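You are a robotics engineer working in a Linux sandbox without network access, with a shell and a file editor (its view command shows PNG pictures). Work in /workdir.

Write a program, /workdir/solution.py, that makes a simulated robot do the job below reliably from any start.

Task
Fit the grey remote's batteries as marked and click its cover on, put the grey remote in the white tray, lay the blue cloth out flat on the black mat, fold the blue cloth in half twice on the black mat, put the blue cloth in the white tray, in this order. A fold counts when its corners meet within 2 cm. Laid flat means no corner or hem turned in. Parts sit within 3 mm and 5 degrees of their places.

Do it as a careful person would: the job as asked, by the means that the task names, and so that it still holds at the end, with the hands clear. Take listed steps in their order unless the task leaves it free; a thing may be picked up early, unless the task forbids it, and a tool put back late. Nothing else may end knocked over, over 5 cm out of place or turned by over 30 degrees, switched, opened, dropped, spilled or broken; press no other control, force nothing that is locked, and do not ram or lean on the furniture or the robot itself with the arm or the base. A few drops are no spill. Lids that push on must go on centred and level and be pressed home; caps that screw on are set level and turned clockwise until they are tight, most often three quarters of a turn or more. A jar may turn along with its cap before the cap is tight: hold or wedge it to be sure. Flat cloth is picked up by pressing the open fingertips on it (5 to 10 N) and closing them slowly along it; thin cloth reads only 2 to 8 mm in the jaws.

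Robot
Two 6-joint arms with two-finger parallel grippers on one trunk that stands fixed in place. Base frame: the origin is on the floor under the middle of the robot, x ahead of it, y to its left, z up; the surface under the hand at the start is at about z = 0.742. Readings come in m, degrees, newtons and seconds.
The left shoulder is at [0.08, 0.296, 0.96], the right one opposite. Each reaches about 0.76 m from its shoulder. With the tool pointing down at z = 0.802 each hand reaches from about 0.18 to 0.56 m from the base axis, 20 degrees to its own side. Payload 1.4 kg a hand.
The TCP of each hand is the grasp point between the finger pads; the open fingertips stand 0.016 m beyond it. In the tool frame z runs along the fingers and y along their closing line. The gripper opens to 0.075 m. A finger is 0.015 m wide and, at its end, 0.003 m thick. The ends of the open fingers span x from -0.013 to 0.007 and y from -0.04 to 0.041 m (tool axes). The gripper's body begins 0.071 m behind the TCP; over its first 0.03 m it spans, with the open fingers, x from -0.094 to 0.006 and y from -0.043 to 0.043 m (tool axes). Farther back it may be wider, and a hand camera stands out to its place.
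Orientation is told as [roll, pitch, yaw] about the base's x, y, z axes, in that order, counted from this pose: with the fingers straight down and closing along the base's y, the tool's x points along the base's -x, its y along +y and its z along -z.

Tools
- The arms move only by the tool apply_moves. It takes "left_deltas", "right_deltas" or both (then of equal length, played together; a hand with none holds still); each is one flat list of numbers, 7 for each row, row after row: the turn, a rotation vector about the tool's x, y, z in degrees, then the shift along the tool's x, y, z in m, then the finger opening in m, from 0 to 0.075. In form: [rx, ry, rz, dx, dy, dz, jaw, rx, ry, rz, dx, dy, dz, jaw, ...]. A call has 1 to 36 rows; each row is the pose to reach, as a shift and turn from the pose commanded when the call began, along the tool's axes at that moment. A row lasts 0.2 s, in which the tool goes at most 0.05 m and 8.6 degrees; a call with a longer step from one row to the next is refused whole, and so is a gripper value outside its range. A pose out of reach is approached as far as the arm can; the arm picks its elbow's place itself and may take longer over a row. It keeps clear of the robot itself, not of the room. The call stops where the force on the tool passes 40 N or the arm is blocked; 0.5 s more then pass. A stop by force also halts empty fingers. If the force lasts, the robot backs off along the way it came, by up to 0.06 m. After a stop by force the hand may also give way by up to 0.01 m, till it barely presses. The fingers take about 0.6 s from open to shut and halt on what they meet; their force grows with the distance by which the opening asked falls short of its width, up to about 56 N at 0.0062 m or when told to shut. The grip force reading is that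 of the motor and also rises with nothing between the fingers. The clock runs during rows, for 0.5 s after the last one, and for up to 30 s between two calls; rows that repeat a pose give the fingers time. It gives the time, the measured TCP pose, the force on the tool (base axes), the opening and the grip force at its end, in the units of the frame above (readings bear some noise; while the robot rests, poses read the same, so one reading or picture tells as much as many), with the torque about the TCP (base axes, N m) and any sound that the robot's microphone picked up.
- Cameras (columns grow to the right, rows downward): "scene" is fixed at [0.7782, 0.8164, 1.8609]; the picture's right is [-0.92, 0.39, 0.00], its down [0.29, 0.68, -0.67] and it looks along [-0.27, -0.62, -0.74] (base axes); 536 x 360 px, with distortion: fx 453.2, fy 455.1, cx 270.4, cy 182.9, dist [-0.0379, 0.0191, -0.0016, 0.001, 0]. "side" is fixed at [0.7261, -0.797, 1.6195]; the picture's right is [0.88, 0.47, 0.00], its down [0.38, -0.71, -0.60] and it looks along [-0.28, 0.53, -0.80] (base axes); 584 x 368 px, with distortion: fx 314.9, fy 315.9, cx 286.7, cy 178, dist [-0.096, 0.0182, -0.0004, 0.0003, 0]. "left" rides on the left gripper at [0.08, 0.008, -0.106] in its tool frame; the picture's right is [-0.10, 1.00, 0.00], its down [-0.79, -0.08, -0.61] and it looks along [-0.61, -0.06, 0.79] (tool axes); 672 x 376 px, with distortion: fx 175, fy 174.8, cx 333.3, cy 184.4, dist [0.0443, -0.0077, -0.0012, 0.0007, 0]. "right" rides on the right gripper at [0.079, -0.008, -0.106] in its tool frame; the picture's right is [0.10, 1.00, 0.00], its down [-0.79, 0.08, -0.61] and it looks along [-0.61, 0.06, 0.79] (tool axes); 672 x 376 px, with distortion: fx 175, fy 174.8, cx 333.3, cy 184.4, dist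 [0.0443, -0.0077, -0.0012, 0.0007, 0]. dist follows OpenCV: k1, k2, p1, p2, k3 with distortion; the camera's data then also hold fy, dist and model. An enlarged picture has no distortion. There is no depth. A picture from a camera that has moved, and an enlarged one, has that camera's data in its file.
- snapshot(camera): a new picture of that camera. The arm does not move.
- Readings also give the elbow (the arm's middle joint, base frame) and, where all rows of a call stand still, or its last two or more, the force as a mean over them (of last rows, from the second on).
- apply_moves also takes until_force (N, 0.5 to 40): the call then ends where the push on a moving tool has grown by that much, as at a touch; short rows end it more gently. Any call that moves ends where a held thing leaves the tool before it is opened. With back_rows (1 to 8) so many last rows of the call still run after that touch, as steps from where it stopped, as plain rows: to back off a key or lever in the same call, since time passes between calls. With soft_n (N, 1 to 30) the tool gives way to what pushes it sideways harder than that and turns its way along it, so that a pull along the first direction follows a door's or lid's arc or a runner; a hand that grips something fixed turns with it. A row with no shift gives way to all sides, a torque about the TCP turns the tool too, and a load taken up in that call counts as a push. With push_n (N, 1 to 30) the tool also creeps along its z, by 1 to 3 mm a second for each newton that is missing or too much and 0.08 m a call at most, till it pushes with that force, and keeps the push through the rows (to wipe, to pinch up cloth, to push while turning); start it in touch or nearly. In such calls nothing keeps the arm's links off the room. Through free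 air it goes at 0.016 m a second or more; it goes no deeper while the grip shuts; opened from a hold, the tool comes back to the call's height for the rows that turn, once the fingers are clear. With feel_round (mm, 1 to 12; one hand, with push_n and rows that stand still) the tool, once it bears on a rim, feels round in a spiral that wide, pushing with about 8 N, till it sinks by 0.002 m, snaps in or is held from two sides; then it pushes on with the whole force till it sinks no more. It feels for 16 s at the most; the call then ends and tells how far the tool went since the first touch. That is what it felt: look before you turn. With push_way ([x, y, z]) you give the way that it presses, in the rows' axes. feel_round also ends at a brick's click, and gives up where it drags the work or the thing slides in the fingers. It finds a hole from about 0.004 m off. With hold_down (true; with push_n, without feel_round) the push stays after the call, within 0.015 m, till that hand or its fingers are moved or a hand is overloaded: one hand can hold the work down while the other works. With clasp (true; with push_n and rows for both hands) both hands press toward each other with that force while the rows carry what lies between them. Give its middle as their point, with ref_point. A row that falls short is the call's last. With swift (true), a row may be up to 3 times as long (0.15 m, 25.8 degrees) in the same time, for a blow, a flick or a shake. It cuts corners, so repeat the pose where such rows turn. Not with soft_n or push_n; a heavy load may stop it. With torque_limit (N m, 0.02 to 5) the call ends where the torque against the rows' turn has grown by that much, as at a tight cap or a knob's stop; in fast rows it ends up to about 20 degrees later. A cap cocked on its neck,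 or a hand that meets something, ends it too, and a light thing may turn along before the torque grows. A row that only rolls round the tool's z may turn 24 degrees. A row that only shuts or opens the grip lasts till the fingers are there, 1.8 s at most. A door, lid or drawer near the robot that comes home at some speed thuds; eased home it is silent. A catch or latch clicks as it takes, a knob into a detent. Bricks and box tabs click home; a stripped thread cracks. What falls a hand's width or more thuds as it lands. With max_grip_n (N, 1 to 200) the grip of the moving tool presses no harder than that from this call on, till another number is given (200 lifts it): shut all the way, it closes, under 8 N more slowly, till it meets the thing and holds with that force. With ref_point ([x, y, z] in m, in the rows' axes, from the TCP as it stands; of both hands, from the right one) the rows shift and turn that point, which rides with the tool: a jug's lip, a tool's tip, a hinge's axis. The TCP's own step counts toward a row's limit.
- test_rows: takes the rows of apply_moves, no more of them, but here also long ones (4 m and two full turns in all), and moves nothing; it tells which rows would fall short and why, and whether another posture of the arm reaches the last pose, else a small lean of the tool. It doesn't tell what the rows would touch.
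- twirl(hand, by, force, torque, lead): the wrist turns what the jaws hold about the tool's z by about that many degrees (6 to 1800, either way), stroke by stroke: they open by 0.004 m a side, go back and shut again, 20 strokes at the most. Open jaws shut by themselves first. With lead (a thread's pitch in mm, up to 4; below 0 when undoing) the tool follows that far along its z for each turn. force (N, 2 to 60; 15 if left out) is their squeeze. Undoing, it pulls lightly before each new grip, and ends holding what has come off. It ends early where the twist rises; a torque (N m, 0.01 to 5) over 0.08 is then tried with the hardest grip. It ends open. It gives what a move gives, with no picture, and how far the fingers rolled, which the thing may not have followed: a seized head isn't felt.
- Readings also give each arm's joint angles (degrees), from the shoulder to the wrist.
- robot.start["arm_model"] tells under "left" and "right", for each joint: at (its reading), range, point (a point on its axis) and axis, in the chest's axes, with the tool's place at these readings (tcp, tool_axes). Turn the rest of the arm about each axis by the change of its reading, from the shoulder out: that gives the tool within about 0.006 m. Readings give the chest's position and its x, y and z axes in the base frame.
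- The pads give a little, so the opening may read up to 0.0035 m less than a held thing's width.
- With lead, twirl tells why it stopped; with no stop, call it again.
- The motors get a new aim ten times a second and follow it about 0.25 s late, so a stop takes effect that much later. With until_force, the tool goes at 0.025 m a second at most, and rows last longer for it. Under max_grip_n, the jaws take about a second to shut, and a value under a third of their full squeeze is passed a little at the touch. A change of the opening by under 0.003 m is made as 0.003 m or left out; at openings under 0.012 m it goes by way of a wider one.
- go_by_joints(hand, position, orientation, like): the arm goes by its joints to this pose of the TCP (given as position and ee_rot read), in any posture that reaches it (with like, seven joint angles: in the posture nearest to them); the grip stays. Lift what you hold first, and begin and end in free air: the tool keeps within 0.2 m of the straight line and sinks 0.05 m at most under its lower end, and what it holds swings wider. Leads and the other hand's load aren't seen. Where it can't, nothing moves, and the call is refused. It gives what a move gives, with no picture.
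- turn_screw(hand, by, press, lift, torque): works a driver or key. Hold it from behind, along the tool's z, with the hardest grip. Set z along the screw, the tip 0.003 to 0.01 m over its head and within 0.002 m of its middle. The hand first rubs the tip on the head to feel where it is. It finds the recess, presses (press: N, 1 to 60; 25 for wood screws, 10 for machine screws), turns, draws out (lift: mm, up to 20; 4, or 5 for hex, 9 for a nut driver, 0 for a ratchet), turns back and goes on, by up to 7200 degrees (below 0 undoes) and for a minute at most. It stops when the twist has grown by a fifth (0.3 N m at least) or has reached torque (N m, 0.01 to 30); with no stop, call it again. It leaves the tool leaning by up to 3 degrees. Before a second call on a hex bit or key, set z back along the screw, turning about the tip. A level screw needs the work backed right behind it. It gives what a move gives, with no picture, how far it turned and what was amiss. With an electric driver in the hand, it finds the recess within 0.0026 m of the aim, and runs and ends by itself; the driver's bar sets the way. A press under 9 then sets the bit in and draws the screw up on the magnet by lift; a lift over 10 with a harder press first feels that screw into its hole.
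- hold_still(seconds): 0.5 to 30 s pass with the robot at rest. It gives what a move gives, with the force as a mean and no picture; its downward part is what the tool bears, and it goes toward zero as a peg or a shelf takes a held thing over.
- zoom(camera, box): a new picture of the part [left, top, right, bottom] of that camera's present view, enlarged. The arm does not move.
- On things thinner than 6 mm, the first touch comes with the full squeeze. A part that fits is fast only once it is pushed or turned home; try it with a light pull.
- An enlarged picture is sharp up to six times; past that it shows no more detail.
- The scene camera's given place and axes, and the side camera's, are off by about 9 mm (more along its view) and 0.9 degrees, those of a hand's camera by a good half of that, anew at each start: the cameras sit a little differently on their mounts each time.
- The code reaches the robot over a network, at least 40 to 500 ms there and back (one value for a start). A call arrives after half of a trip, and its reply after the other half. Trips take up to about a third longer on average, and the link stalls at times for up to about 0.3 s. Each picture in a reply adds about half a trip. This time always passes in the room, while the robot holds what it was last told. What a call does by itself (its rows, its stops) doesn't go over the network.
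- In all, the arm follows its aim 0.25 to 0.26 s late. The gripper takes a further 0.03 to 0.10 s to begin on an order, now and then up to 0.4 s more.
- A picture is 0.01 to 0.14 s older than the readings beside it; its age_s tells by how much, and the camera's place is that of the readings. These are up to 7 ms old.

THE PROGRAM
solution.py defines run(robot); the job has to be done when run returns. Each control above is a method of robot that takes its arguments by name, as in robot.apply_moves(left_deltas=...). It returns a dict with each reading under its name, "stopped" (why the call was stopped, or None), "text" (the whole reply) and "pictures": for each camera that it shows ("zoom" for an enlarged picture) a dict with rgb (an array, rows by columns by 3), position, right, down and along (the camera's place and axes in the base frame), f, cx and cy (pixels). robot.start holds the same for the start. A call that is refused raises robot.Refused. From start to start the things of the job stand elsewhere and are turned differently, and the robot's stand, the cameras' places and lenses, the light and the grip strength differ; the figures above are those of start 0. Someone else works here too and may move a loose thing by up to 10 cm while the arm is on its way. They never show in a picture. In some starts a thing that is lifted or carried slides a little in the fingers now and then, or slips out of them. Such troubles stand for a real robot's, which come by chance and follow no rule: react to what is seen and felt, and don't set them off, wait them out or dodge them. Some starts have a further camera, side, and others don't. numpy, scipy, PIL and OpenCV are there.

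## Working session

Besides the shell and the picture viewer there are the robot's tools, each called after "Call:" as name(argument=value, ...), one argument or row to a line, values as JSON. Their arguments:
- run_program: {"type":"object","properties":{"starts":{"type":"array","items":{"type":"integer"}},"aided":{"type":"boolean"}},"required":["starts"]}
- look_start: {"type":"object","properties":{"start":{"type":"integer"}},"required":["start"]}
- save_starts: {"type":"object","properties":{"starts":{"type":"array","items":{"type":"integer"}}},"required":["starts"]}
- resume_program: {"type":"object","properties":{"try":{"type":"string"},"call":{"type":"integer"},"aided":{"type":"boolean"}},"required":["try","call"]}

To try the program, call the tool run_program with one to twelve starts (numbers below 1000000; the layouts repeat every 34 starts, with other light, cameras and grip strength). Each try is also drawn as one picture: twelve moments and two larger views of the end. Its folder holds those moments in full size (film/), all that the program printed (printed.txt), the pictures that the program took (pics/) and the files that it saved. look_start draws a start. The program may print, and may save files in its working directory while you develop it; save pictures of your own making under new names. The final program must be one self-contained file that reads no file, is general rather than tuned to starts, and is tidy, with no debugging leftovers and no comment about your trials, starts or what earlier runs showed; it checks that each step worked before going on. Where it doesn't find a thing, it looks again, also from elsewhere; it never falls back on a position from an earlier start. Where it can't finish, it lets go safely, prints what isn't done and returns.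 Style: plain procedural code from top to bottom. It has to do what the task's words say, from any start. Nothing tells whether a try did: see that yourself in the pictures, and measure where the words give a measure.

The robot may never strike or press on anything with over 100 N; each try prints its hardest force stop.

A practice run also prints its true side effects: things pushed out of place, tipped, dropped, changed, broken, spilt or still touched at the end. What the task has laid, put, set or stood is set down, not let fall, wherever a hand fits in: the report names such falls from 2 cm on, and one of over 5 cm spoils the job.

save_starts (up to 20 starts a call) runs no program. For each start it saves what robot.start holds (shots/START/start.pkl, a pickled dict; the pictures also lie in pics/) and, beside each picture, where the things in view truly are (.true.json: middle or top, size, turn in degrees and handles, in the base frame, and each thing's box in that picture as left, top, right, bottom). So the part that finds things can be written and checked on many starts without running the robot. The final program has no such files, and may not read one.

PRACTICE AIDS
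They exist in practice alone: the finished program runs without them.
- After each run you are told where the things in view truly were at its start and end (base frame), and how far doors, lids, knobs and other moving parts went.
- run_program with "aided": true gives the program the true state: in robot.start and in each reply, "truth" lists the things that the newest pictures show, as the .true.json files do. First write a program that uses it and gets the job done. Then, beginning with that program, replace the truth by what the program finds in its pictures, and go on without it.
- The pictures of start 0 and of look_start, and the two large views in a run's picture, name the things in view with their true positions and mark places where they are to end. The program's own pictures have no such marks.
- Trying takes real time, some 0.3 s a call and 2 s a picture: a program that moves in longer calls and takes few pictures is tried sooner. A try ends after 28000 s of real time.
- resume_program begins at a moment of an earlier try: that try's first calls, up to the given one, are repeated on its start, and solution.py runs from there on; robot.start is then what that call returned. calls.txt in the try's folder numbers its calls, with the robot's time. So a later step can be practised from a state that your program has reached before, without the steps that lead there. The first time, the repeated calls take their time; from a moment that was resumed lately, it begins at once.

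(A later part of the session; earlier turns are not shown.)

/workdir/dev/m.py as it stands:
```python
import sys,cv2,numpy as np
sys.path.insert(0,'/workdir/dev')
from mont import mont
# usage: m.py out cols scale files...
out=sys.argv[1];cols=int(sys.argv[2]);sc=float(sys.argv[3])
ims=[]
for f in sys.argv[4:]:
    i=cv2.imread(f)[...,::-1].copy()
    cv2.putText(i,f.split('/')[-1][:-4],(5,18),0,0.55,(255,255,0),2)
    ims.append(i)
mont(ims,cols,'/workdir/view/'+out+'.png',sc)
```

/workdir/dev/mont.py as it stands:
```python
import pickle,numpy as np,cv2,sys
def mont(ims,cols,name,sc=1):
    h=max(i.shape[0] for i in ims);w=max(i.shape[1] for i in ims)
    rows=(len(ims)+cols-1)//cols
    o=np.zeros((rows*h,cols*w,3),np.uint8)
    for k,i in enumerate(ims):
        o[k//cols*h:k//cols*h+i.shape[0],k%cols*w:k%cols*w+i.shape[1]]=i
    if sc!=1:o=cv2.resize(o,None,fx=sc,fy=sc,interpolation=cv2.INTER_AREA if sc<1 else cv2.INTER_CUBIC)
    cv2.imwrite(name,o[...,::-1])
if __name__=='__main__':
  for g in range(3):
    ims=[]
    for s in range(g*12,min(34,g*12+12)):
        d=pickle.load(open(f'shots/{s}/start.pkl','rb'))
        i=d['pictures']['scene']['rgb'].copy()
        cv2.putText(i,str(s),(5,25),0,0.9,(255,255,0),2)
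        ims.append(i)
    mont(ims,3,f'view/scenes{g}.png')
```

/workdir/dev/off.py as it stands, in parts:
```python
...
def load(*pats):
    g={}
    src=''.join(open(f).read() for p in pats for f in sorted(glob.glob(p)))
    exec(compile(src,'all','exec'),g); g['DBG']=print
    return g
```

```bash
cd /workdir; cat src/50_remote.py
```

```text
# ---------------------------------------------------------------- picking and placing

# For each thing: the pieces that are fitted, the half size, how far a first guess may be off, the scores from which it
# counts as spotted and as made out, the fingertips' height in its frame, its width in the jaws, their opening and squeeze.
THINGS = {
    "remote": SimpleNamespace(pieces=REMOTE, half=(0.085, 0.024), spread=(4, 4, 3, 0.7, 0.7, 4), score=0.8, share=0.4,
                              tips=0.006, width=0.048, opening=0.064, squeeze=45),
    "cover": SimpleNamespace(pieces=COVER, half=(0.031, 0.024), spread=(4, 4, 3, 1, 1, 4), score=0.62, share=0.6,
                             tips=0.0035, width=0.048, opening=0.06, squeeze=35),
    "battery": SimpleNamespace(pieces=BATTERY, half=(0.025, 0.008), spread=(4, 4, 4, 0.01, 8, 8), score=0.3, share=0.65,
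                               tips=-0.0035, width=0.0143, opening=0.026, squeeze=30),
    "tray": SimpleNamespace(pieces=TRAY, half=(0.155, 0.105), spread=(15, 15, 1, 0.2, 0.2, 5), score=0.45, share=0.3)}
CARRY = 0.036  # things are carried this high above the table
WIDE = (0.007, 0.004, 0.002, 0.001, 0.0006)  # the reaches of a fit that starts from a rough guess
TILT = 9  # a part goes into the remote one end first, at this angle


def vantage_poses(hand):
    """Places from which a hand's camera sees its side of the table, the strip along the robot's platform included."""
    side = SIDE[hand]
    poses = [tool([x, side * y, z], side * yaw, lean) for x, y, z, yaw, lean in (
        (0.34, 0.38, 0.98, -80, 0), (0.37, 0.1, 0.98, 65, 0), (0.3, 0.2, 1.0, -10, 15), (0.4, 0.4, 0.98, 100, 5), (0.38, 0.02, 0.96, -60, 15))]
    return [pose for pose in poses if room(hand, pose) > 1]


def table_cells(views):
    """The cells of the green top and of the mat, without the neighbouring tables."""
    grid = np.dstack([TABLE, np.full(TABLE.shape[:2], TABLE_Z)])
    green = sum(np.nan_to_num(sample(shades_of(view).green, project(view, grid))) > 0.06 for view in views) > 0
    green = cv2.morphologyEx(green.astype(np.uint8), cv2.MORPH_OPEN, np.ones((5, 5))) | within(S.mat, 0.22, 0.22)
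    _, labels, stats, _ = cv2.connectedComponentsWithStats(green)
    inside = carry(inv(S.mat), grid[labels == 1 + stats[1:, 4].argmax()])
    low, high = np.percentile(inside, 0.3, axis=0), np.percentile(inside, 99.7, axis=0)
    return within(S.mat @ shift((low + high) / 2), *(high - low)[:2] / 2)


def look_over(side=1):
    """Pictures of the mat and of the table to its left (1) or right (-1) from all cameras, as the arms stand."""
    area = box_corners((0.17, 0.7), (S.mat[1, 3] - 0.25 * side, S.mat[1, 3] + 0.55 * side), [TABLE_Z])
    return [look_closely(name, area) for name in S.fixed] + [look(hand) for hand in HANDS]


def spot(name, views):
    if name == "tray":
        return spot_tray(views, S.table & ~within(S.mat, 0.2, 0.2))
    if name == "cover":
        return spot_cover(views, S.table, S.place["remote"])
    if name == "battery":
        return spot_battery(views, S.table, [S.place["remote"] @ seat(slot) for slot in S.filled if slot])
    return spot_remote(views, S.table)


def search(hand, name):
    """Find a thing on the table, looking from more and more places."""
    for each in HANDS:
        rise(each, 0.86)
    park(OTHER[hand])
    views = []
    for pose in vantage_poses(hand):
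        travel(hand, pose, pause=2)
        views = views + look_over(SIDE[hand])
        for trial in (views, views[-2:]):
            pose, score = spot(name, trial)
            DBG('search', name, np.round(place(pose), 3), round(yaw_of(pose)), round(score, 2))
            if score > THINGS[name].score:
                S.place[name], S.views = pose, trial
                return pose
    raise Failed(f"the {name} was not found")


def frame_of(name, pose, margin=0.012):
    half_x, half_y = np.add(THINGS[name].half, margin)
    return carry(pose, box_corners((-half_x, half_x), (-half_y, half_y), (0, 0.015)))


def upright(pose, up):
    """A battery's pose rolled about its axis so that its z is nearest to `up`."""
    local = pose[:3, :3].T @ up
    return pose @ turn(0, np.degrees(np.arctan2(-local[1], local[2])))


def make_out(name, view, pose):
    """The pose of a lying thing that fits the picture best, and the share of its edges that agree with it."""
    thing, fits = THINGS[name], []
    for guess in [pose] + [pose @ shift(sum(SLEEVE), 0, 0) @ turn(2, 180)] * (name == "battery"):
        guess = line_up([view], thing.pieces, guess, 0.012, (-6, -3, 0, 3, 6))
        fits.append(fit_pose([view], thing.pieces, guess, thing.spread, WIDE))
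    if name == "remote":
        fits.append(fit_pose([view], thing.pieces, fit_pose([view], [LABEL], guess, thing.spread, WIDE)[0], thing.spread, WIDE[2:]))
    DBG('  fit', name, [round(float(f[1]), 2) for f in fits])
    return max(fits, key=lambda fit: fit[1] + (0.6 * cap_shows(view, fit[0]) if name == "battery" else 0))


def first(options, complaint):
    for option in options:
        return option
    raise Failed(complaint)


def can_lower(hand, pose):
    return all(reachable(hand, shift(0, 0, up) @ pose) for up in (0, 0.025, 0.05))


def grasps(hand, name, pose):
    """The poses from which the hand can take a thing, the plainest first."""
    thing, found = THINGS[name], []
    for flip, pitch, roll in box_corners((0, 180), range(-36, 37, 6), range(-24, 25, 8) if name == "battery" else [0]):
        lift = 0.006 * abs(np.sin(np.radians(pitch))) + 0.005 * abs(np.sin(np.radians(roll)))
        grasp = pose @ shift(-0.004 if name == "remote" else 0, 0, 0) @ turn(0, roll) @ shift(0, 0, thing.tips + lift)
        grasp = grasp @ by_tips(tool([0, 0, 0], flip, pitch))
        q = joints_for(hand, grasp)
        if not np.isnan(q).any():
            found.append((abs(pitch) + 0.8 * abs(roll) + 0.03 * abs(q[5]) + 0.5 * max(40 - q[2], 0), grasp))
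    found.sort(key=lambda entry: entry[0])
    return (grasp for _, grasp in found if can_lower(hand, grasp))


def in_hand(name, grasp, pose):
    held = inv(grasp) @ pose
    return upright(held, -Z) if name == "battery" else held


def plan(hand, name, pose, goals):
    """A grasp of the thing at `pose` with which the hand can also set it at one of the goals, and that goal."""
    for grasp in grasps(hand, name, pose) if len(goals) else ():
        for goal in goals:
            down = goal @ inv(in_hand(name, grasp, pose))
            label_in_view = name != "cover" or down[:3, 0] @ S.place["remote"][:3, 0] < 0
            tilts = [0] if name == "remote" else [0, TILT, -TILT]
            if label_in_view and all(can_lower(hand, down @ turn(1, tilt)) for tilt in tilts):
                return grasp, goal
    return None, None


def look_pose(hand, grasp, back, height):
    """A pose above a grasp from which the camera has a clear sight of the thing."""
    pose = shift(0, 0, height) @ grasp @ shift(back, 0, 0)
    pose = shift(max(0.2 - place(pose @ mount(hand))[0], 0), 0, 0) @ pose
    inward = unit(at_height(SHOULDER[hand] - place(pose), 0))
    options = (shift(k * inward) @ pose for k in (0, 0.015, -0.015, 0.03, -0.03, 0.05, -0.05))
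    return first((option for option in options if reachable(hand, option, 2)), f"the {hand} hand cannot look there")


def sight(hand, name, goals=()):
    """Go over a thing and measure its pose closely, searching anew if it is no longer where it was seen."""
    for _ in range(3):
        pose = search(hand, name) if S.place.get(name) is None else S.place[name]
        grasp = plan(hand, name, pose, goals)[0]
        if grasp is None:
            grasp = first(grasps(hand, name, pose), f"the {hand} hand cannot take the {name}")
        rise(hand, 0.8)
        glide(hand, look_pose(hand, grasp, 0.03 if name == "remote" else 0, 0.055), THINGS[name].opening, pause=2)
        view = look_closely(hand, frame_of(name, pose))
        pose, share = make_out(name, view, pose)
        keep_fit(view, [(pose, name)])
        S.place[name] = pose if share > THINGS[name].share else None
        if S.place[name] is not None:
            return view
    raise Failed(f"the {name} could not be made out closely")


def holds(hand, name):
    return THINGS[name].width - 0.005 < gap(hand) < THINGS[name].width + 0.003


def pick(hand, name, grasp):
    """Take up the thing that has just been sighted."""
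    thing, pose = THINGS[name], S.place[name]
    S.place[name] = None
    glide(hand, shift(0, 0, 0.035) @ grasp)
    go(hand, shift(0, 0, 0.018) @ grasp, step=0.01, pause=1)
    settle(hand, shift(0, 0, 0.018) @ grasp, 0.0015, 3)
    view = look_closely(hand, frame_of(name, pose))
    again, share = fit_pose([view], thing.pieces, pose, np.multiply(thing.spread, 0.4))
    keep_fit(view, [(again, name)]); DBG('  again', np.round(place(inv(pose) @ again) * 1000, 1), round(share, 2))
    in_sight = np.isfinite(sample(shades_of(view).light, project(view, frame_of(name, pose, -0.004)))).mean() > 0.7
    if in_sight and share < thing.share / 2:
        raise Failed(f"the {name} has moved")
    go(hand, grasp, step=0.006, pause=1)
    settle(hand, grasp, 0.0018, 2); show(hand, 'at grasp')
    if place(now(hand))[2] - grasp[2, 3] > 0.0035:
        raise Failed(f"a finger landed on something beside the {name}")
    grip(hand, 0, 1, max_grip_n=thing.squeeze)
    held = inv(now(hand)) @ pose
    held[1, 3] = 0
    S.load = SimpleNamespace(hand=hand, name=name, held=upright(held, -Z) if name == "battery" else held, back=now(hand))
    if not (holds(hand, name) and go(hand, shift(0, 0, CARRY) @ aim(hand), step=0.012) and holds(hand, name)):
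        raise Failed(f"the {name} did not come up in the fingers")


def check_load():
    if not holds(S.load.hand, S.load.name):
        raise Failed(f"the {S.load.name} slipped out of the fingers")


def release(wider=0.01):
    hand, S.load, width = S.load.hand, None, THINGS[S.load.name].width
    grip(hand, width + wider, 1)
    rise(hand, 0.8)
    resync(hand)


def put_down(goal):
    """Carry the held thing to a place, see how it lies in the fingers by now, and set it down."""
    load = S.load
    glide(load.hand, shift(0, 0, CARRY) @ goal @ inv(load.held), pause=1)
    check_load()
    pose = now(load.hand) @ load.held
    view = look_closely(load.hand, frame_of(load.name, pose))
    pose, share = fit_pose([view], THINGS[load.name].pieces, pose, (5, 0.5, 2, 0.3, 3, 0.7), WIDE)
    keep_fit(view, [(pose, load.name)]); DBG('  slid', np.round(place(inv(load.held) @ inv(now(load.hand)) @ pose) * 1000, 1))
    if share > THINGS[load.name].share / 2 and load.name != "battery":
        load.held = inv(now(load.hand)) @ pose
    down = goal @ inv(load.held)
    go(load.hand, shift(0, 0, 0.026) @ down, shift(0, 0, -0.002) @ down, step=0.008, pause=1); show(load.hand, 'put down')
    check_load()
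    S.place[load.name] = goal
    release()


def recover():
    """After a mishap: take what is still held back to where it came from, let go and lift the hands clear."""
    load = S.load
    if load and holds(load.hand, load.name):
        try:
            rise(load.hand, load.back[2, 3] - TIP + CARRY)
            glide(load.hand, shift(0, 0, CARRY) @ load.back)
            go(load.hand, load.back, step=0.008, pause=1)
        except Failed as trouble:
            print(trouble)
    if load:
        release()
    for hand in HANDS:
        rise(hand, 0.84)


def attempt(step, *arguments, tries=5):
    """Do a step, starting it afresh after each mishap."""
    for _ in range(tries):
        try:
            return step(*arguments)
        except Failed as trouble:
            print(f"{trouble}; trying again"); DBG('MISHAP', trouble)
            recover()
    raise Failed(f"too many mishaps")


def work_spots(name):
    """Free places on the mat for a thing, lying across the left arm's reach, the handiest first."""
    taken = overhead(S.views, MAT_Z + 0.006)[3] < -0.3
    taken &= within(S.mat, 0.2, 0.2) & ~within(S.place[name], *np.add(THINGS[name].half, 0.02))
    if name != "remote" and S.place.get("remote") is not None:
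        taken |= within(S.place["remote"], 0.095, 0.035)
    taken = np.insert(TABLE[cv2.erode(taken.astype(np.uint8), np.ones((3, 3))) > 0], 2, 0, 1)
    half, spots = np.array(THINGS[name].half), []
    for x, y, turned in box_corners(*[np.arange(-0.18, 0.19, 0.02)] * 2, (-110, -90, -70, 70, 90, 110)):
        point = carry(S.mat, [x, y, 0.007 if name == "battery" else 0])
        pose = shift(point) @ turn(2, heading(point - SHOULDER["left"]) + turned)
        if np.abs(carry(inv(S.mat), frame_of(name, pose, 0.008))[:, :2]).max() < MAT_SIZE / 2:
            spots.append((np.hypot(point[0] - 0.36, point[1] - 0.02) + 0.001 * abs(abs(turned) - 90), pose))
    spots.sort(key=lambda entry: entry[0])
    return [pose for _, pose in spots[:400] if not (np.abs(carry(inv(pose), taken)[:, :2]) < half + 0.025).all(1).any()][:30]


def move_to_mat(hand, name):
    """Move the thing that has just been sighted to a handy place on the mat."""
    grasp, goal = plan(hand, name, S.place[name], work_spots(name))
    if grasp is None:
        raise Failed(f"there is no free place for the {name}")
    pick(hand, name, grasp)
    put_down(goal)


def fetch(hand, name, goals):
    """Take a thing up so that it can be set at one of the goals, shifting it to a handier place first if need be."""
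    for _ in range(2):
        sight(hand, name, goals)
        grasp, goal = plan(hand, name, S.place[name], goals)
        if grasp is not None:
            pick(hand, name, grasp)
            return goal
        move_to_mat(hand, name)
    raise Failed(f"the {name} cannot be taken in a fitting way")


# ---------------------------------------------------------------- the remote

def seat(slot):
    """A battery's place in the slot (1 or -1), turned as that slot's marks say."""
    return shift(BAY, slot * SLOT, SEAT) @ turn(2, 0 if S.marks[slot] > 0 else 180)


def handy(remote):
    """Whether the remote lies wholly on the mat, with room for the left hand to work on it from either end."""
    on_mat = np.abs(carry(inv(S.mat), frame_of("remote", remote, 0))[:, :2]).max() < MAT_SIZE / 2
    bay = remote @ shift(BAY, 0, 0.03)
    return on_mat and all(can_lower("left", bay @ tool([0, 0, 0], flip)) for flip in (0, 180))


def ready_remote():
    """Sight the remote and, if it doesn't lie handy, move it."""
    view = sight("left", "remote")
    if not handy(S.place["remote"]):
        move_to_mat("left", "remote")
        view = sight("left", "remote")
    return view


def read_slots():
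    """Read the way round that each slot's drawing asks for, looking from more places till it is plain."""
    view = ready_remote()
    S.marks = {1: 0.0, -1: 0.0}
    for flip, back in ((0, 0), (180, 0), (0, 0.03), (180, 0.03), (0, -0.03)):
        for slot in S.marks:
            S.marks[slot] += read_marks(view, S.place["remote"], slot)
        DBG('marks', S.marks)
        if min(np.abs(list(S.marks.values()))) > 0.12:
            return
        glide("left", look_pose("left", S.place["remote"] @ tool([BAY, 0, 0.025], flip), back, 0.04), pause=2)
        view = look_closely("left", frame_of("remote", S.place["remote"]))
        S.place["remote"], _ = make_out("remote", view, S.place["remote"])
    raise Failed("the marks in the remote could not be read")


def without(view, name, pose):
    """The same view, with what a held thing hides left out."""
    mask = np.zeros(view.rgb.shape[:2], np.uint8)
    half_x, half_y = THINGS[name].half
    cover_up(mask, view, carry(pose, box_corners((-half_x, half_x), (-half_y, half_y), (-0.006, 0.006) if name == "battery" else (0, 0.012))))
    seen = SimpleNamespace(pale=np.where(cv2.dilate(mask, np.ones((5, 5))), np.nan, shades_of(view).pale))
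    return SimpleNamespace(pose=view.pose, lens=view.lens, shades=seen)


def look_past_load():
    """Pictures of the held part and the remote under it: one with the part, and all of them without it."""
    load, remote = S.load, S.place["remote"]
    part = now(load.hand) @ load.held
    frames = [np.vstack([frame_of(load.name, part, 0.005), carry(remote, box_corners((0.005, 0.09), (-0.025, 0.025), [0.015]))])]
    if load.name == "cover":
        frames.append(carry(remote, box_corners((-0.06, 0.01), (-0.02, 0.02), [0.022])))
    views = [look_closely(load.hand, frame) for frame in frames]
    return views[0], [without(view, load.name, part) for view in views]


def locate_remote(views, guess, reach):
    """The remote's pose under the held part. The cover hides the bay, so there the label leads."""
    spread = (2, 2, 1.5, 0.3, 0.3, 1.5)
    if S.load.name == "cover":
        guess, _ = fit_pose(views, [LABEL], line_up(views, [LABEL], guess, reach, (-3, 0, 3)), spread)
        return fit_pose(views, OPEN_REMOTE, guess, spread, (0.0012, 0.0006))
    return fit_pose(views, OPEN_REMOTE, line_up(views, OPEN_REMOTE, guess, reach, (-3, 0, 3)), spread, (0.002, 0.001, 0.0006))


def measure_both(goal):
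    """Measure the held part and the remote under it in the same picture."""
    load = S.load
    check_load()
    view, bare = look_past_load()
    part, share = fit_pose([view], THINGS[load.name].pieces, now(load.hand) @ load.held, (3, 0.5, 1, 0.3, 2, 1), WIDE)
    remote, agreed = locate_remote(bare, S.place["remote"], 0.006)
    keep_fit(view, [(part, load.name), (remote, 'remote')])
    DBG('  over remote', np.round(place(inv(S.place['remote']) @ remote) * 1000, 1), round(agreed, 2), 'held', np.round(place(inv(now(load.hand)) @ part) * 1000, 1), round(share, 2))
    if share < 0.28 or agreed < 0.35:
        S.place["remote"] = None
        raise Failed(f"the {load.name} or the remote is not where it should be")
    load.held, S.place["remote"] = in_hand(load.name, now(load.hand), part), remote


def over(goal, along, height, tilt):
    """The tool pose that holds the load near its place on the remote, with the end toward the remote's +x tilted down."""
    middle = shift(place(goal))
    return S.place["remote"] @ shift(along, 0, height) @ middle @ turn(1, tilt) @ inv(middle) @ goal @ inv(S.load.held)


def snapped():
    return any("snap" in sound or "click" in sound for sound in S.heard)


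def lay_in(goal, short, force):
    """Dip one end of the held part into the bay, slide it up to the bay's end, level it, press on it and let go."""
    hand = S.load.hand
    glide(hand, over(goal, -short, 0.036, 0))
    go(hand, over(goal, -short, 0.028, TILT), step=0.008, pause=1)
    measure_both(goal)
    go(hand, over(goal, -short, 0.019, TILT), step=0.005, pause=1)
    settle(hand, over(goal, -short, 0.019, TILT), 0.0008, 4)
    S.heard.clear()
    go(hand, over(goal, -short, 0.0105, TILT), step=0.003, pause=1); rec('dipped', goal)
    go(hand, over(goal, 0.003, 0.0105, TILT), step=0.002); rec('slid', goal)
    go(hand, *(over(goal, 0.003 + 0.002 * k, 0.0105 - 0.006 * k, TILT * (1 - k)) for k in np.linspace(0.2, 1, 5))); rec('level', goal)
    go(hand, over(goal, 0.003, -0.003, 0), step=0.002, pause=1); rec('down', goal)
    press(hand, force)
    press(hand, 0); rec('pressed %d' % force, goal)
    release(0.005)


def thumb(point, opening, force):
    """Press on a point of the remote with the fingertips."""
    poses = [S.place["remote"] @ shift(point) @ by_tips(tool([0, 0, 0], flip)) @ shift(0.003, 0, 0) for flip in (0, 180)]
    pose = min(poses, key=lambda pose: np.linalg.norm(twist_of(inv(aim("left")) @ pose)) + 999 * (not can_lower("left", pose)))
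    glide("left", shift(0, 0, 0.03) @ pose, opening)
    go("left", shift(0, 0, 0.012) @ pose, step=0.006, pause=1)
    settle("left", shift(0, 0, 0.012) @ pose, 0.001, 4)
    go("left", shift(0, 0, -0.004) @ pose, step=0.003, pause=1); show("left", 'thumb')
    press("left", force); show("left", 'pressing')
    press("left", 0)
    rise("left", 0.8)
    resync("left")


def laid_at(view, name, goal):
    """The pose of a part that was laid into the remote, or None, and how far its ends are from their places, in mm."""
    there, pieces = S.place["remote"] @ goal, THINGS[name].pieces
    spread = (1, 1, 4, 0.01, 3, 2) if name == "battery" else (2, 3, 3, 2, 3, 2)
    guesses = [line_up([view], pieces, shift(0, 0, up) @ there, 0.004) for up in (0, 0.006)]
    pose, share = max((fit_pose([view], pieces, guess, spread, WIDE[2:]) for guess in guesses), key=lambda fit: fit[1])
    ends = np.outer((-1, 1), X) * THINGS[name].half[0]
    off = 1000 * np.abs(carry(inv(there) @ pose, ends) - ends).max(0)
    keep_fit(view, [(pose, name), (S.place["remote"], 'remote')]); DBG('  fitted', name, np.round(place(inv(there) @ pose) * 1000, 1), np.round(off, 1), round(share, 2), snapped()); tparts()
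    return pose if share > 0.3 else None, off


def fit_part(name, slot):
    """Lay a battery into its slot (1 or -1) or the cover on the bay (0), and press it till it has clicked home."""
    goals, short, force, top, opening = (([seat(slot)], 0.0035, 8, SEAT + RADIUS, 0.005) if slot else
                                         ([LID, LID @ turn(2, 180)], 0.006, 18, 0.022, 0.025))
    if S.place.get("remote") is None:
        ready_remote()
    if slot not in S.filled:
        goal = fetch("left", name, [S.place["remote"] @ goal for goal in goals])
        lay_in(inv(S.place["remote"]) @ goal, short, force)
        S.filled.append(slot)
    for presses in range(4):
        pose, off = laid_at(ready_remote(), name, goals[0])
        looks_home = pose is not None and (off[1] if slot and snapped() else off.max()) < 2.5
        if looks_home and presses >= (1 if snapped() else 3):
            return
        if presses == 3 or not snapped() and (pose is None or off[1] > 3 or off[2] > 12 - 4 * min(presses, 1)):
            break
        thumb([BAY, slot * SLOT, top], opening, 20 + 2 * presses)
    if not snapped():
        S.filled.remove(slot)
        S.place[name] = pose
    raise Failed(f"the {name} is not home")


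def see_tray(guess):
    """The tray's pose as the cameras now show it, with its x toward the end that is nearer to the right arm."""
    views = look_over(-1)
    guesses = [guess, spot("tray", views)[0]]
    tray, share = max((fit_pose(views, TRAY, guess, THINGS["tray"].spread, (0.025, 0.012, 0.006)) for guess in guesses), key=lambda fit: fit[1])
    keep_fit(views[-1], [(tray, 'tray')]); DBG('tray', place(tray), yaw_of(tray), share)
    if share < THINGS["tray"].share:
        raise Failed("the tray could not be made out")
    S.place["tray"] = tray if tray[:3, 0] @ (SHOULDER["right"] - place(tray)) > 0 else tray @ turn(2, 180)
    return S.place["tray"]


def find_tray():
    """Spot the tray and fit its outline from above."""
    tray = search("right", "tray")
    reach = unit(at_height(place(tray) - SHOULDER["right"], 0))
    options = (tool(at_height(place(tray) - reach * back, z), heading(reach), 5) for back in (0.03, 0.06, 0.1, 0.14) for z in (1.0, 0.95))
    travel("right", first((pose for pose in options if reachable("right", pose)), "the tray is out of reach"), pause=2)
    return see_tray(tray)


def tray_has_moved():
    before = S.place["tray"]
    corners = frame_of("tray", before), frame_of("tray", see_tray(before))
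    return np.linalg.norm(corners[0][:, None] - corners[1], axis=2).min(1).max() > 0.016


def stow_remote():
    """Set the remote across one end of the tray, the near one if the arm can."""
    tray = find_tray()
    goals = [tray @ shift(along, 0, 0.004) @ turn(2, yaw) for along in (0.103, 0.09, -0.103, 0.075, -0.08) for yaw in (90, -90)]
    for goals in (goals[:2], goals[:6], goals):
        if S.place.get("remote") is None:
            search("right", "remote")
        if plan("right", "remote", S.place["remote"], goals)[0] is not None:
            break
    goal = fetch("right", "remote", goals)
    glide("right", shift(0, 0, CARRY) @ goal @ inv(S.load.held), pause=1)
    if tray_has_moved():
        raise Failed("the tray has moved")
    put_down(goal)
    sight("right", "remote")
    inside = carry(inv(see_tray(tray)), frame_of("remote", S.place["remote"], 0))
    DBG('in tray', np.round(inside[::2], 3).tolist())
    if (np.abs(inside) > [0.155, 0.105, 0.03]).any():
        raise Failed("the remote does not lie in the tray")
```

```bash
cd /workdir; ls runs | awk -F_ '{print $1}' | uniq | tail -3; ls shots/0 shots/0/pics; python3 - <<'E'
import json,glob
for s in range(34):
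    f=glob.glob(f'shots/{s}/**/*scene*.true.json',recursive=True)[0]
    t=json.load(open(f))
    t=t if isinstance(t,list) else t.get('things',t)
    if s==0: print(json.dumps([x for x in t if 'cloth' in x['name']])[:1500])
    c=[x for x in t if 'cloth' in x['name']][0];m=[x for x in t if 'mat' in x['name']][0]
    print(s,m['top'][:2],m.get('yaw'),'cloth',c.get('centre'),c['top_z'],c['lies_open'])
E
```

```text
076
077
078
shots/0:
pics
start.pkl

shots/0/pics:
000_left.json
000_left.png
000_left.true.json
000_right.json
000_right.png
000_right.true.json
000_scene.json
000_scene.png
000_scene.true.json
000_side.json
000_side.png
000_side.true.json
[{"name": "blue cloth", "centre": [0.645, 0.296, 0.763], "corners": [[0.732, 0.347, 0.747], [0.549, 0.357, 0.741], [0.558, 0.257, 0.741], [0.688, 0.22, 0.741]], "top_z": 0.81, "own_corners": [[0.549, 0.357, 0.741], [0.558, 0.257, 0.741], [0.701, 0.225, 0.746], [0.655, 0.39, 0.741]], "lies_open": 0.23, "box": [217, 287, 292, 353]}]
0 [0.486, -0.08] -90.0 cloth [0.645, 0.296, 0.763] 0.81 0.23
1 [0.436, -0.03] -90.0 cloth [0.549, 0.351, 0.757] 0.797 0.3
2 [0.436, -0.08] -90.0 cloth [0.616, 0.302, 0.759] 0.798 0.26
3 [0.486, -0.08] -90.0 cloth [0.659, 0.265, 0.759] 0.798 0.25
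4 [0.486, -0.08] -90.0 cloth [0.661, 0.272, 0.76] 0.798 0.25
5 [0.436, -0.03] -90.0 cloth [0.554, 0.313, 0.762] 0.803 0.24
6 [0.486, -0.13] -90.0 cloth [0.642, 0.252, 0.763] 0.818 0.22
7 [0.486, -0.08] -90.0 cloth [0.641, 0.314, 0.761] 0.803 0.25
8 [0.486, -0.08] -90.0 cloth [0.645, 0.216, 0.76] 0.798 0.26
9 [0.486, -0.18] -90.0 cloth [0.615, 0.141, 0.767] 0.835 0.21
10 [0.536, -0.03] -90.0 cloth [0.687, 0.319, 0.766] 0.821 0.2
11 [0.536, -0.13] -90.0 cloth [0.638, 0.22, 0.761] 0.8 0.23
12 [0.386, -0.08] -90.0 cloth [0.57, 0.272, 0.76] 0.8 0.25
13 [0.486, -0.08] -90.0 cloth [0.654, 0.244, 0.759] 0.797 0.26
14 [0.436, 0.02] -90.0 cloth [0.606, 0.339, 0.761] 0.798 0.25
15 [0.536, -0.18] -90.0 cloth [0.718, 0.204, 0.761] 0.803 0.26
16 [0.436, -0.13] -90.0 cloth [0.57, 0.183, 0.76] 0.801 0.26
17 [0.486, -0.08] -90.0 cloth [0.629, 0.25, 0.759] 0.799 0.27
18 [0.386, -0.18] -90.0 cloth [0.554, 0.18, 0.759] 0.796 0.24
19 [0.436, -0.13] -90.0 cloth [0.554, 0.213, 0.762] 0.803 0.24
20 [0.486, -0.08] -90.0 cloth [0.657, 0.243, 0.766] 0.843 0.2
21 [0.436, -0.08] -90.0 cloth [0.609, 0.31, 0.762] 0.81 0.25
22 [0.536, -0.08] -90.0 cloth [0.651, 0.352, 0.758] 0.798 0.3
23 [0.486, 0.02] -90.0 cloth [0.641, 0.418, 0.76] 0.806 0.27
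24 [0.536, -0.13] -90.0 cloth [0.708, 0.231, 0.762] 0.801 0.23
25 [0.436, -0.03] -90.0 cloth [0.602, 0.357, 0.758] 0.8 0.29
26 [0.386, -0.13] -90.0 cloth [0.488, 0.231, 0.765] 0.84 0.21
27 [0.436, 0.02] -90.0 cloth [0.591, 0.357, 0.759] 0.801 0.27
28 [0.486, -0.13] -90.0 cloth [0.64, 0.217, 0.762] 0.805 0.22
29 [0.486, -0.13] -90.0 cloth [0.63, 0.217, 0.761] 0.805 0.25
30 [0.486, -0.08] -90.0 cloth [0.65, 0.262, 0.763] 0.805 0.22
31 [0.536, -0.13] -90.0 cloth [0.661, 0.203, 0.766] 0.824 0.21
32 [0.436, -0.03] -90.0 cloth [0.62, 0.319, 0.761] 0.799 0.26
33 [0.536, -0.13] -90.0 cloth [0.686, 0.179, 0.761] 0.801 0.24
```

```bash
cd /workdir; python3 dev/m.py a 3 0.9 $(for s in 0 3 9 15 18 27; do ls shots/$s/pics/*scene.png 2>/dev/null || ls shots/$s/*scene*.png; done)
```

```text
(no output)
```

View /workdir/view/a.png

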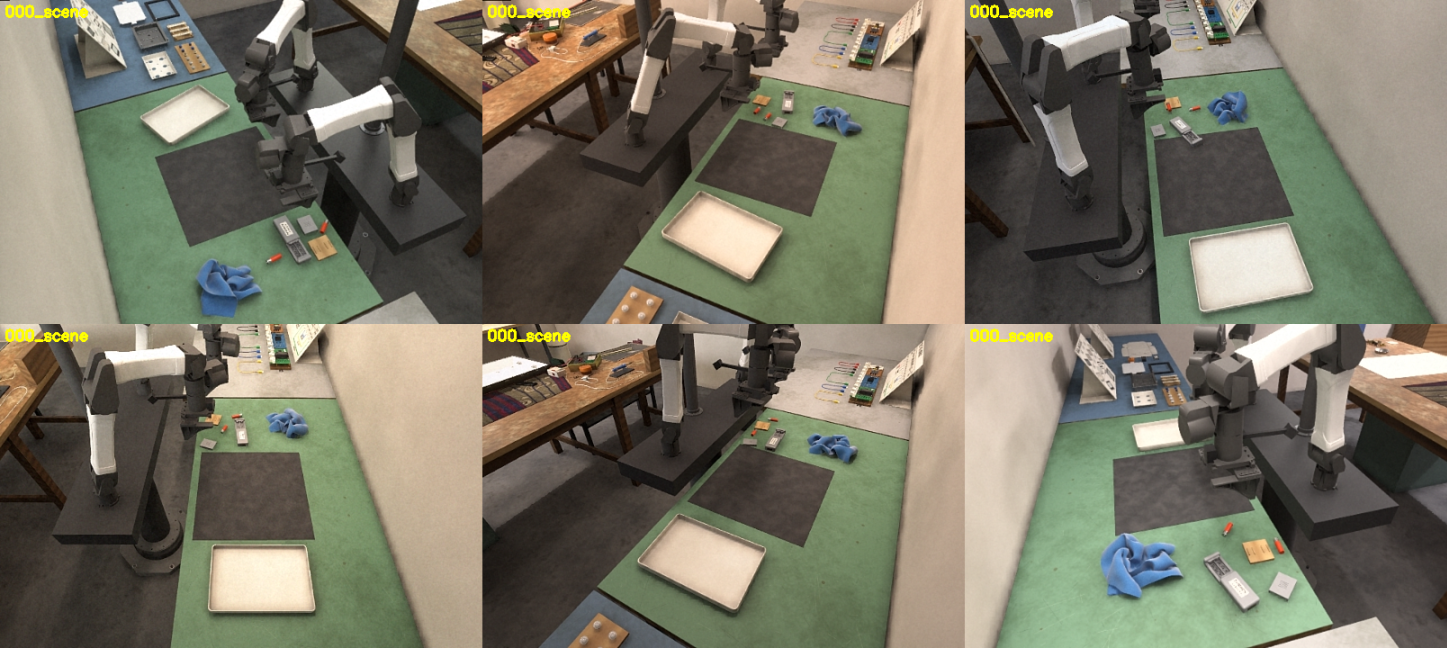

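```bash
cd /workdir; cat dev/e1.py dev/e2.py dev/e3.py dev/e4.py | cut -c1-260; grep -n "def " dev/c0.py; sed -n 1,30p src/40_parts.py; grep -n "def within" -A4 src/40_parts.py
```

```text
def run(robot):
    print(os.getcwd(), os.path.exists('/workdir/dev/lib0.py'), os.cpu_count())
    init(robot); h='left'
    bay=np.array([0.393,0.283,0.752]); cov=np.array([0.322,0.209,0.746])
    handcam(h)
    for yaw,pitch,back,z in [(0,15,0.03,0.81),(0,-20,0.05,0.80),(90,0,0.02,0.80),(90,-30,0.04,0.79),(-90,0,0.02,0.80),(-90,-30,0.04,0.79)]:
        R=tool(yaw,pitch)
        d=np.array([np.cos(np.radians(yaw)),np.sin(np.radians(yaw)),0])
        p=bay-d*back*(1 if pitch<0 else -1); p[2]=z
        c=G['cmd'][h][0].copy(); c[2]=0.87
        move(h,(c,),(np.r_[p[:2],0.87],R),(p,R),(p,R,None,3)); show(h)
        snap(h); zoom_at(h,bay,0.028); 
        if pitch<0: zoom_at(h,cov,0.03)
def run(robot):
    init(robot); rng=np.random.default_rng(1)
    mat=np.array(truth('black mat',robot.start)[0]['top']); out=[]
    park={'left':np.array([0.25,0.5,1.0]),'right':np.array([0.25,-0.5,1.0])}
    for h,o in(('left','right'),('right','left')):
        s=SIDE[h]
        move(o,(np.r_[G['cmd'][o][0][:2],1.0],),(park[o],tool(-s*45)))
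        n=0;yaws=np.linspace(-110,70,22)*s
        for yaw in yaws:
            for _ in range(500):
                p=np.array([rng.uniform(0.25,0.6),rng.uniform(mat[1]-0.15,mat[1]+0.22) if s>0 else rng.uniform(mat[1]-0.22,mat[1]+0.15),rng.uniform(0.87,1.0)])
                R=Rz(np.radians(yaw))@rot(rng.uniform(-20,20),rng.uniform(-25,25),0)
                if margin(h,p,R)<6: continue
                c=p+R@[0.08,0,-0.106];v=mat-c;v/=np.linalg.norm(v)
                if v@R@[-0.45,0,0.89]>0.9: break
            else: continue
            move(h,(p,R),(p,R,None,3)); show(h)
            pic=snap(h); out.append((h,{k:v for k,v in G['r'].items() if k!='pictures'},pic,G['cmd'][h]))
    pickle.dump((mat,out,{c:snap(c) for c in('scene','side')}),open('cal.pkl','wb'))
print=log
def run(robot):
    init(robot); T0=time.time()
    mat=np.array(truth('black mat',robot.start)[0]['top']); c=np.array(truth('blue cloth',robot.start)[0]['centre'])
    h='left';R=tool(0,-15)
    move('right',([0.3,-0.35,1.0],tool(30)))
    p=np.r_[c[:2]+[-0.02,0],0.86]
    move(h,(p,R)); show(h); snap(h)
    p[2]=0.768
    move(h,(p,R),step=0.02); show(h); snap(h)
    move(h,(p,R,0.0)); show(h); snap(h); print(time.time()-T0)
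    move(h,([p[0]-0.05,p[1],1.08],R)); show(h); zoom_at('scene',[p[0]-0.05,p[1],0.95],0.2);cloth();print(time.time()-T0)
    move(h,([mat[0],mat[1]+0.05,1.1],tool(-30,-20))); show(h); zoom_at('scene',[mat[0],mat[1]+0.05,0.95],0.22);cloth();print(time.time()-T0)
    for k in range(2):
        G['r']=robot.hold_still(seconds=1);zoom_at('scene',[mat[0],mat[1]+0.05,0.95],0.22);cloth();print(time.time()-T0)
    zoom_at('side',[mat[0],mat[1]+0.05,0.95],0.22); snap('left'); snap('right')
    move(h,([mat[0]+0.0,mat[1]+0.15,0.98],),([mat[0]+0.0,mat[1]+0.0,0.85],),([mat[0],mat[1]-0.08,0.79],tool(-40,-10)),step=0.03);show(h)
    move(h,(None,None,0.05),([mat[0]-0.1,mat[1]+0.1,1.0],tool(-30,0)));show(h);zoom_at('scene',mat,0.2);cloth();snap(h);print(time.time()-T0)
print=log
def st(h,tag):
    r=G['r'];print(tag,r['t'],'cmd-q',np.round(ik(h,*G['cmd'][h])-ik(h,*meas(h)),2),'err',np.round((meas(h)[0]-G['cmd'][h][0])*1000,1),r[h+'_contact_force'],r['stopped'])
def gj(h,p,R):
    G['r']=G['robot'].go_by_joints(hand=h,position=[float(v) for v in p],orientation=[float(v) for v in rpy(R)]);G['cmd'][h]=(np.array(p,float),R)
def run(robot):
    init(robot);h='left'
    move('right',([0.3,-0.35,1.0],tool(30)))
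    p=np.array([0.38,0.05,0.80]);R=tool(-20)
    gj(h,p+[0,0,0.05],R);st(h,'gj');extra()
    for k in range(3): G['r']=robot.hold_still(seconds=0.5);st(h,'hold')
    move(h,(p,R));st(h,'down')
    for k in range(3): G['r']=robot.hold_still(seconds=0.5);st(h,'hold')
    for ax in range(3):
      for sg in(1,-1):
        for k in range(5):
            p=p+np.eye(3)[ax]*0.002*sg;move(h,(p,R));st(h,'step%d%+d'%(ax,sg))
    move(h,(p-[0,0,0.07],R,0.03),until_force=4);show(h,'touch');extra()
    G['r']=robot.hold_still(seconds=0.5);show(h)
    move(h,(G['cmd'][h][0]+[0,0,0.03],));st(h,'up');
    gj(h,G['cmd'][h][0],G['cmd'][h][1]);st(h,'gj')
    move(h,(G['cmd'][h][0]-[0,0,0.025],));st(h,'dn');
    move(h,(None,None,None,6),push_n=7);st(h,'push');show(h);extra()
    G['r']=robot.hold_still(seconds=0.5);st(h,'hold')
    move(h,(G['cmd'][h][0]+[0,0,0.025],));st(h,'up');
    gj(h,G['cmd'][h][0],G['cmd'][h][1]);st(h,'gj')
    for j in (0.075,0.04,0.02,0.0):
        move(h,(None,None,j));snap(h);zoom(h,[255,130,385,203]);show(h)
    move(h,(None,None,0.075));zoom(h,[255,155,315,189]);zoom(h,[345,145,405,179])
4:def table_grid(centre, half, cell, z):
8:def watch_pose(hand):
12:def stand_back(hands=HANDS):
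17:def survey(centre, half=0.3, tag=None):
27:def footprint(views, grid):
40:def vertices(rim, grid, loose):
56:def draw_survey(cloth, views, grid, tag):
72:def reach_pose(hand, point, yaw=None, lean=0.0):
81:def tips(hand): return carry(aim(hand), [0, 0, TIP])
82:def hand_yaw(hand):
88:def lead(routes, step=0.025, pause=0, jaws=None, **options):
103:def pinch_pose(hand, point, yaw, weight=0.3):
117:def peek(hand, tag):
125:def pinch(hand, pose, opening=0.05, push=7, tag=None, lift=0.015):
141:def pinch_vertex(hand, v, yaw, inset=0.02, **k):
144:def pair(x, z, half, y=None, yaws=(None, None)):
148:def lead_pair(*stations, **options):
151:def span(): return np.linalg.norm(carry(now('left'), [0, 0, TIP]) - carry(now('right'), [0, 0, TIP]))
153:def near(c,p): return min(c.tips,key=lambda v:np.linalg.norm(v.point[:2]-p))
155:def corner_spot(v, yaw, opening):
159:def pinch_corner(hand, v, yaw, opening=0.05, **k):
165:def corner_near(hand, guess, outward, tag=None):
172:def let_go(hands, jaw=0.035):
176:def get_corner(hand, v, yaw, **k):
183:def raw(hand, rows, **options):
190:def scoop(hand, edge, inward, opening=0.05, tilt=4, outside=0.008, pin=1.0, push=7, tag=None, lift=0.012):
213:def spatula(hand, edge, inward, opening=0.025, tilt=45, depth=0.03, push=1.5, tag=None):
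216:    def at(along, up=0.0, jaw=opening):
# ---------------------------------------------------------------- fitting the rigid things to pictures

def shades_of(view):
    if not hasattr(view, "shades"):
        view.shades = shades(view)
    return view.shades


def block(xs, ys, zs, rounding=0, any_ground=False):
    """A box or a level rectangle, given in mm, that is paler than the ground around it unless any ground will do."""
    corners = box_corners(xs, ys, zs)
    if rounding:
        outward = np.sign(corners - corners.mean(0))[:, None]
        bulge = unit(box_corners(*[(0, 0.4, 1)] * 3)[1:])
        corners = (corners[:, None] + rounding * outward * (bulge - 1)).reshape(-1, 3)
    corners = corners / 1000

    def outline_from(eye):
        flat = (corners[:, :2] - eye[:2]) / (eye[2] - corners[:, 2:])
        return corners[cv2.convexHull(flat.astype(np.float32), returnPoints=False)[:, 0]]

    return SimpleNamespace(shade="pale", outline=outline_from, any_ground=any_ground)


def red_sleeve(eye):
    """The outline of a battery's red part, as seen from a point given in the battery's own axes."""
    half = np.arccos(min(RADIUS / np.hypot(*eye[1:]), 1))
    front = np.arctan2(eye[2], eye[1]) + np.linspace(-half, half, 15)
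    back = front[-1] + np.linspace(0, 2 * np.pi - 2 * half, 15) if eye[0] < SLEEVE[0] else front[::-1]
    return np.array([(x, RADIUS * np.cos(a), RADIUS * np.sin(a)) for x, arc in zip(SLEEVE, (back, front)) for a in arc])
173:def within(pose, half_x, half_y):
174-    """The table's cells inside a rectangle about a pose."""
175-    return (np.abs((TABLE - pose[:2, 3]) @ turn(2, yaw_of(pose))[:2, :2]) < [half_x, half_y]).all(2)
176-
177-
```

```bash
cd /workdir; ls runs/011_start1 runs/011_start1/film runs/012_start1 runs/013_start1 | head -80; ls runs/048_start2
```

```text
runs/011_start1:
a0.png
a0.view
a1.png
a1.view
a2.png
a2.view
a3.png
a3.view
a4.png
a4.view
a5.png
a5.view
calls.txt
film
film.png
hang.pkl
laid.pkl
log.txt
pa.png
pa.view
pb.png
pb.view
pc.png
pc.view
pics
printed.txt
solution.py

runs/011_start1/film:
00_0s.png
01_13s.png
02_20s.png
03_34s.png
04_46s.png
05_63s.png
06_66s.png
07_83s.png
08_94s.png
09_110s.png
10_119s.png
11_131s.png

runs/012_start1:
calls.txt
film
film.png
kite.pkl
log.txt
pics
printed.txt
s1.png
s1.sv
solution.py
vs1.png

runs/013_start1:
a1.png
a1.view
a2.png
a2.view
a3.png
a3.view
a4.png
a4.view
a5.png
a5.sv
calls.txt
film
film.png
log.txt
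pics
printed.txt
solution.py
two.pkl
va5.png
cal.pkl
calls.txt
closed.pkl
f01.png
f01.view
f02.png
f02.view
f03.png
f03.view
f04.png
f04.view
f05.png
f05.view
f06.png
f06.view
f07.png
f07.view
f08.png
f08.view
f09.png
f09.view
f10.png
f10.view
f11.png
f11.view
f12.png
f12.view
f13.png
f13.view
f14.png
f14.view
f15.png
f15.view
f16.png
f16.view
f17.png
f17.view
f18.png
f18.view
f19.png
f19.view
f20.png
f20.view
f21.png
f21.view
f22.png
f22.view
f23.png
f23.view
f24.png
f24.view
f25.png
f25.view
f26.png
f26.view
f27.png
f27.view
f28.png
f28.view
f29.png
f29.view
f30.png
f30.view
film
film.png
log.txt
pics
printed.txt
solution.py
stowed.pkl
two.pkl
```

```bash
cd /workdir; for r in 011 012 013; do echo == $r; sed -n '/^def run/,$p' runs/${r}_start1/solution.py | cut -c1-250; done; python3 dev/m.py a 4 0.6 runs/011_start1/a?.png runs/012_start1/s1.png runs/013_start1/a?.png
```

```text
== 011
def run(robot):
    load_state(robot,'/workdir/runs/010_start1/cal.pkl',35); look('scene')
    m=place(S.mat);h='left';c=W(truth('blue cloth')[0]['centre']);DBG(m,c,truth('blue cloth'))
    p=at_height(c-[0.02,0,0],0.755);travel(h,reach_pose(h,p+0.1*Z));follow({h:drag_path(h,[p])});grip(h,0);show(h)
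    follow({h:drag_path(h,[at_height(tips(h),1.05),at_height(m+[0,-0.12,0],1.03)],step=0.03)},pause=3)
    shot('a0','scene',at_height(m,0.9),0.3)
    follow({h:drag_path(h,[at_height(m+[0,-0.12,0],0.97),at_height(m+[0,0.11,0],0.77),at_height(m+[0,0.16,0],0.755)],step=0.02)})
    grip(h,0.05);go(h,shift(0,0,0.08)@aim(h));park(h);shot('a1','scene',m);tcloth()
    save_state('laid')
    C=tcorners();k=C[:,1].argmin();c=W(truth('blue cloth')[0]['centre']);d=unit(at_height(c-C[k],0))
    h='right';pinch(h,C[k]+0.02*d,heading(d)+90,tag='p')
    follow({h:drag_path(h,[at_height(m,1.0),at_height(m,1.19)],step=0.03)},pause=5);show(h)
    shot('a2','scene',at_height(m,0.98),0.3);shot('a3','side',at_height(m,0.98),0.3);tcloth();keep(look('left'),'a4')
    save_state('hang')
    follow({h:drag_path(h,[at_height(m+[0,0.2,0],1.17),at_height(m+[0,-0.15,0],0.79),at_height(m+[0,-0.2,0],0.75)],step=0.025)})
    grip(h,0.04);go(h,shift(0,0,0.08)@aim(h));park(h);shot('a5','scene',m);tcloth()
== 012
def run(robot):
    load_state(robot,'/workdir/runs/011_start1/hang.pkl',59); look('scene')
    m=place(S.mat);h='right'
    lead({h:[(at_height(m+[0,0.2,0],1.17),None),(at_height(m+[0,-0.13,0],0.80),None),(at_height(m+[0,-0.19,0],0.755),None)]})
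    grip(h,0.04);go(h,shift(0,0,0.08)@aim(h));stand_back();c=survey(m,tag='s1');tcloth()
    save_state('kite')
== 013
def run(robot):
    load_state(robot,'/workdir/runs/012_start1/kite.pkl',68); look('scene')
    m=place(S.mat);c=survey(m)
    A=min(c.tips,key=lambda v:v.point[1]);P=min(c.tips,key=lambda v:np.linalg.norm(v.point[:2]-[.39,.008]))
    pinch_vertex('right',A,60);pinch_vertex('left',P,-45)
    d=span()/2
    lead_pair(pair(0.42,0.9,d,yaws=(-45,45)),pair(0.45,1.08,d,yaws=(-45,45)),pause=3)
    shot('a1','scene',at_height(m,0.95),0.3)
    for k in range(10):
        d+=0.005
        ok=lead_pair(pair(0.45,1.08,d,yaws=(-45,45)),pause=3)
        DBG('stretch',round(2*d,3),round(span(),3),S.reading['left_contact_force'],S.reading['right_contact_force'],gap('left'),gap('right'))
        if 2*d-span()>0.02 or not ok: break
    shot('a2','scene',at_height(m,0.95),0.3);shot('a3','side',at_height(m,0.95),0.3);tcloth()
    d=span()/2-0.005
    lead_pair(pair(0.62,1.08,d,yaws=(-45,45)),pair(0.62,1.04,d),pair(0.36,0.79,d),pair(0.28,0.752,d),pause=1)
    shot('a4','scene',m,0.3)
    play({h:[S.command[h]]*3 for h in HANDS},{h:0.04 for h in HANDS})
    lead_pair(pair(0.27,0.84,d+0.02));stand_back();survey(m,tag='a5');tcloth();save_state('two')
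```

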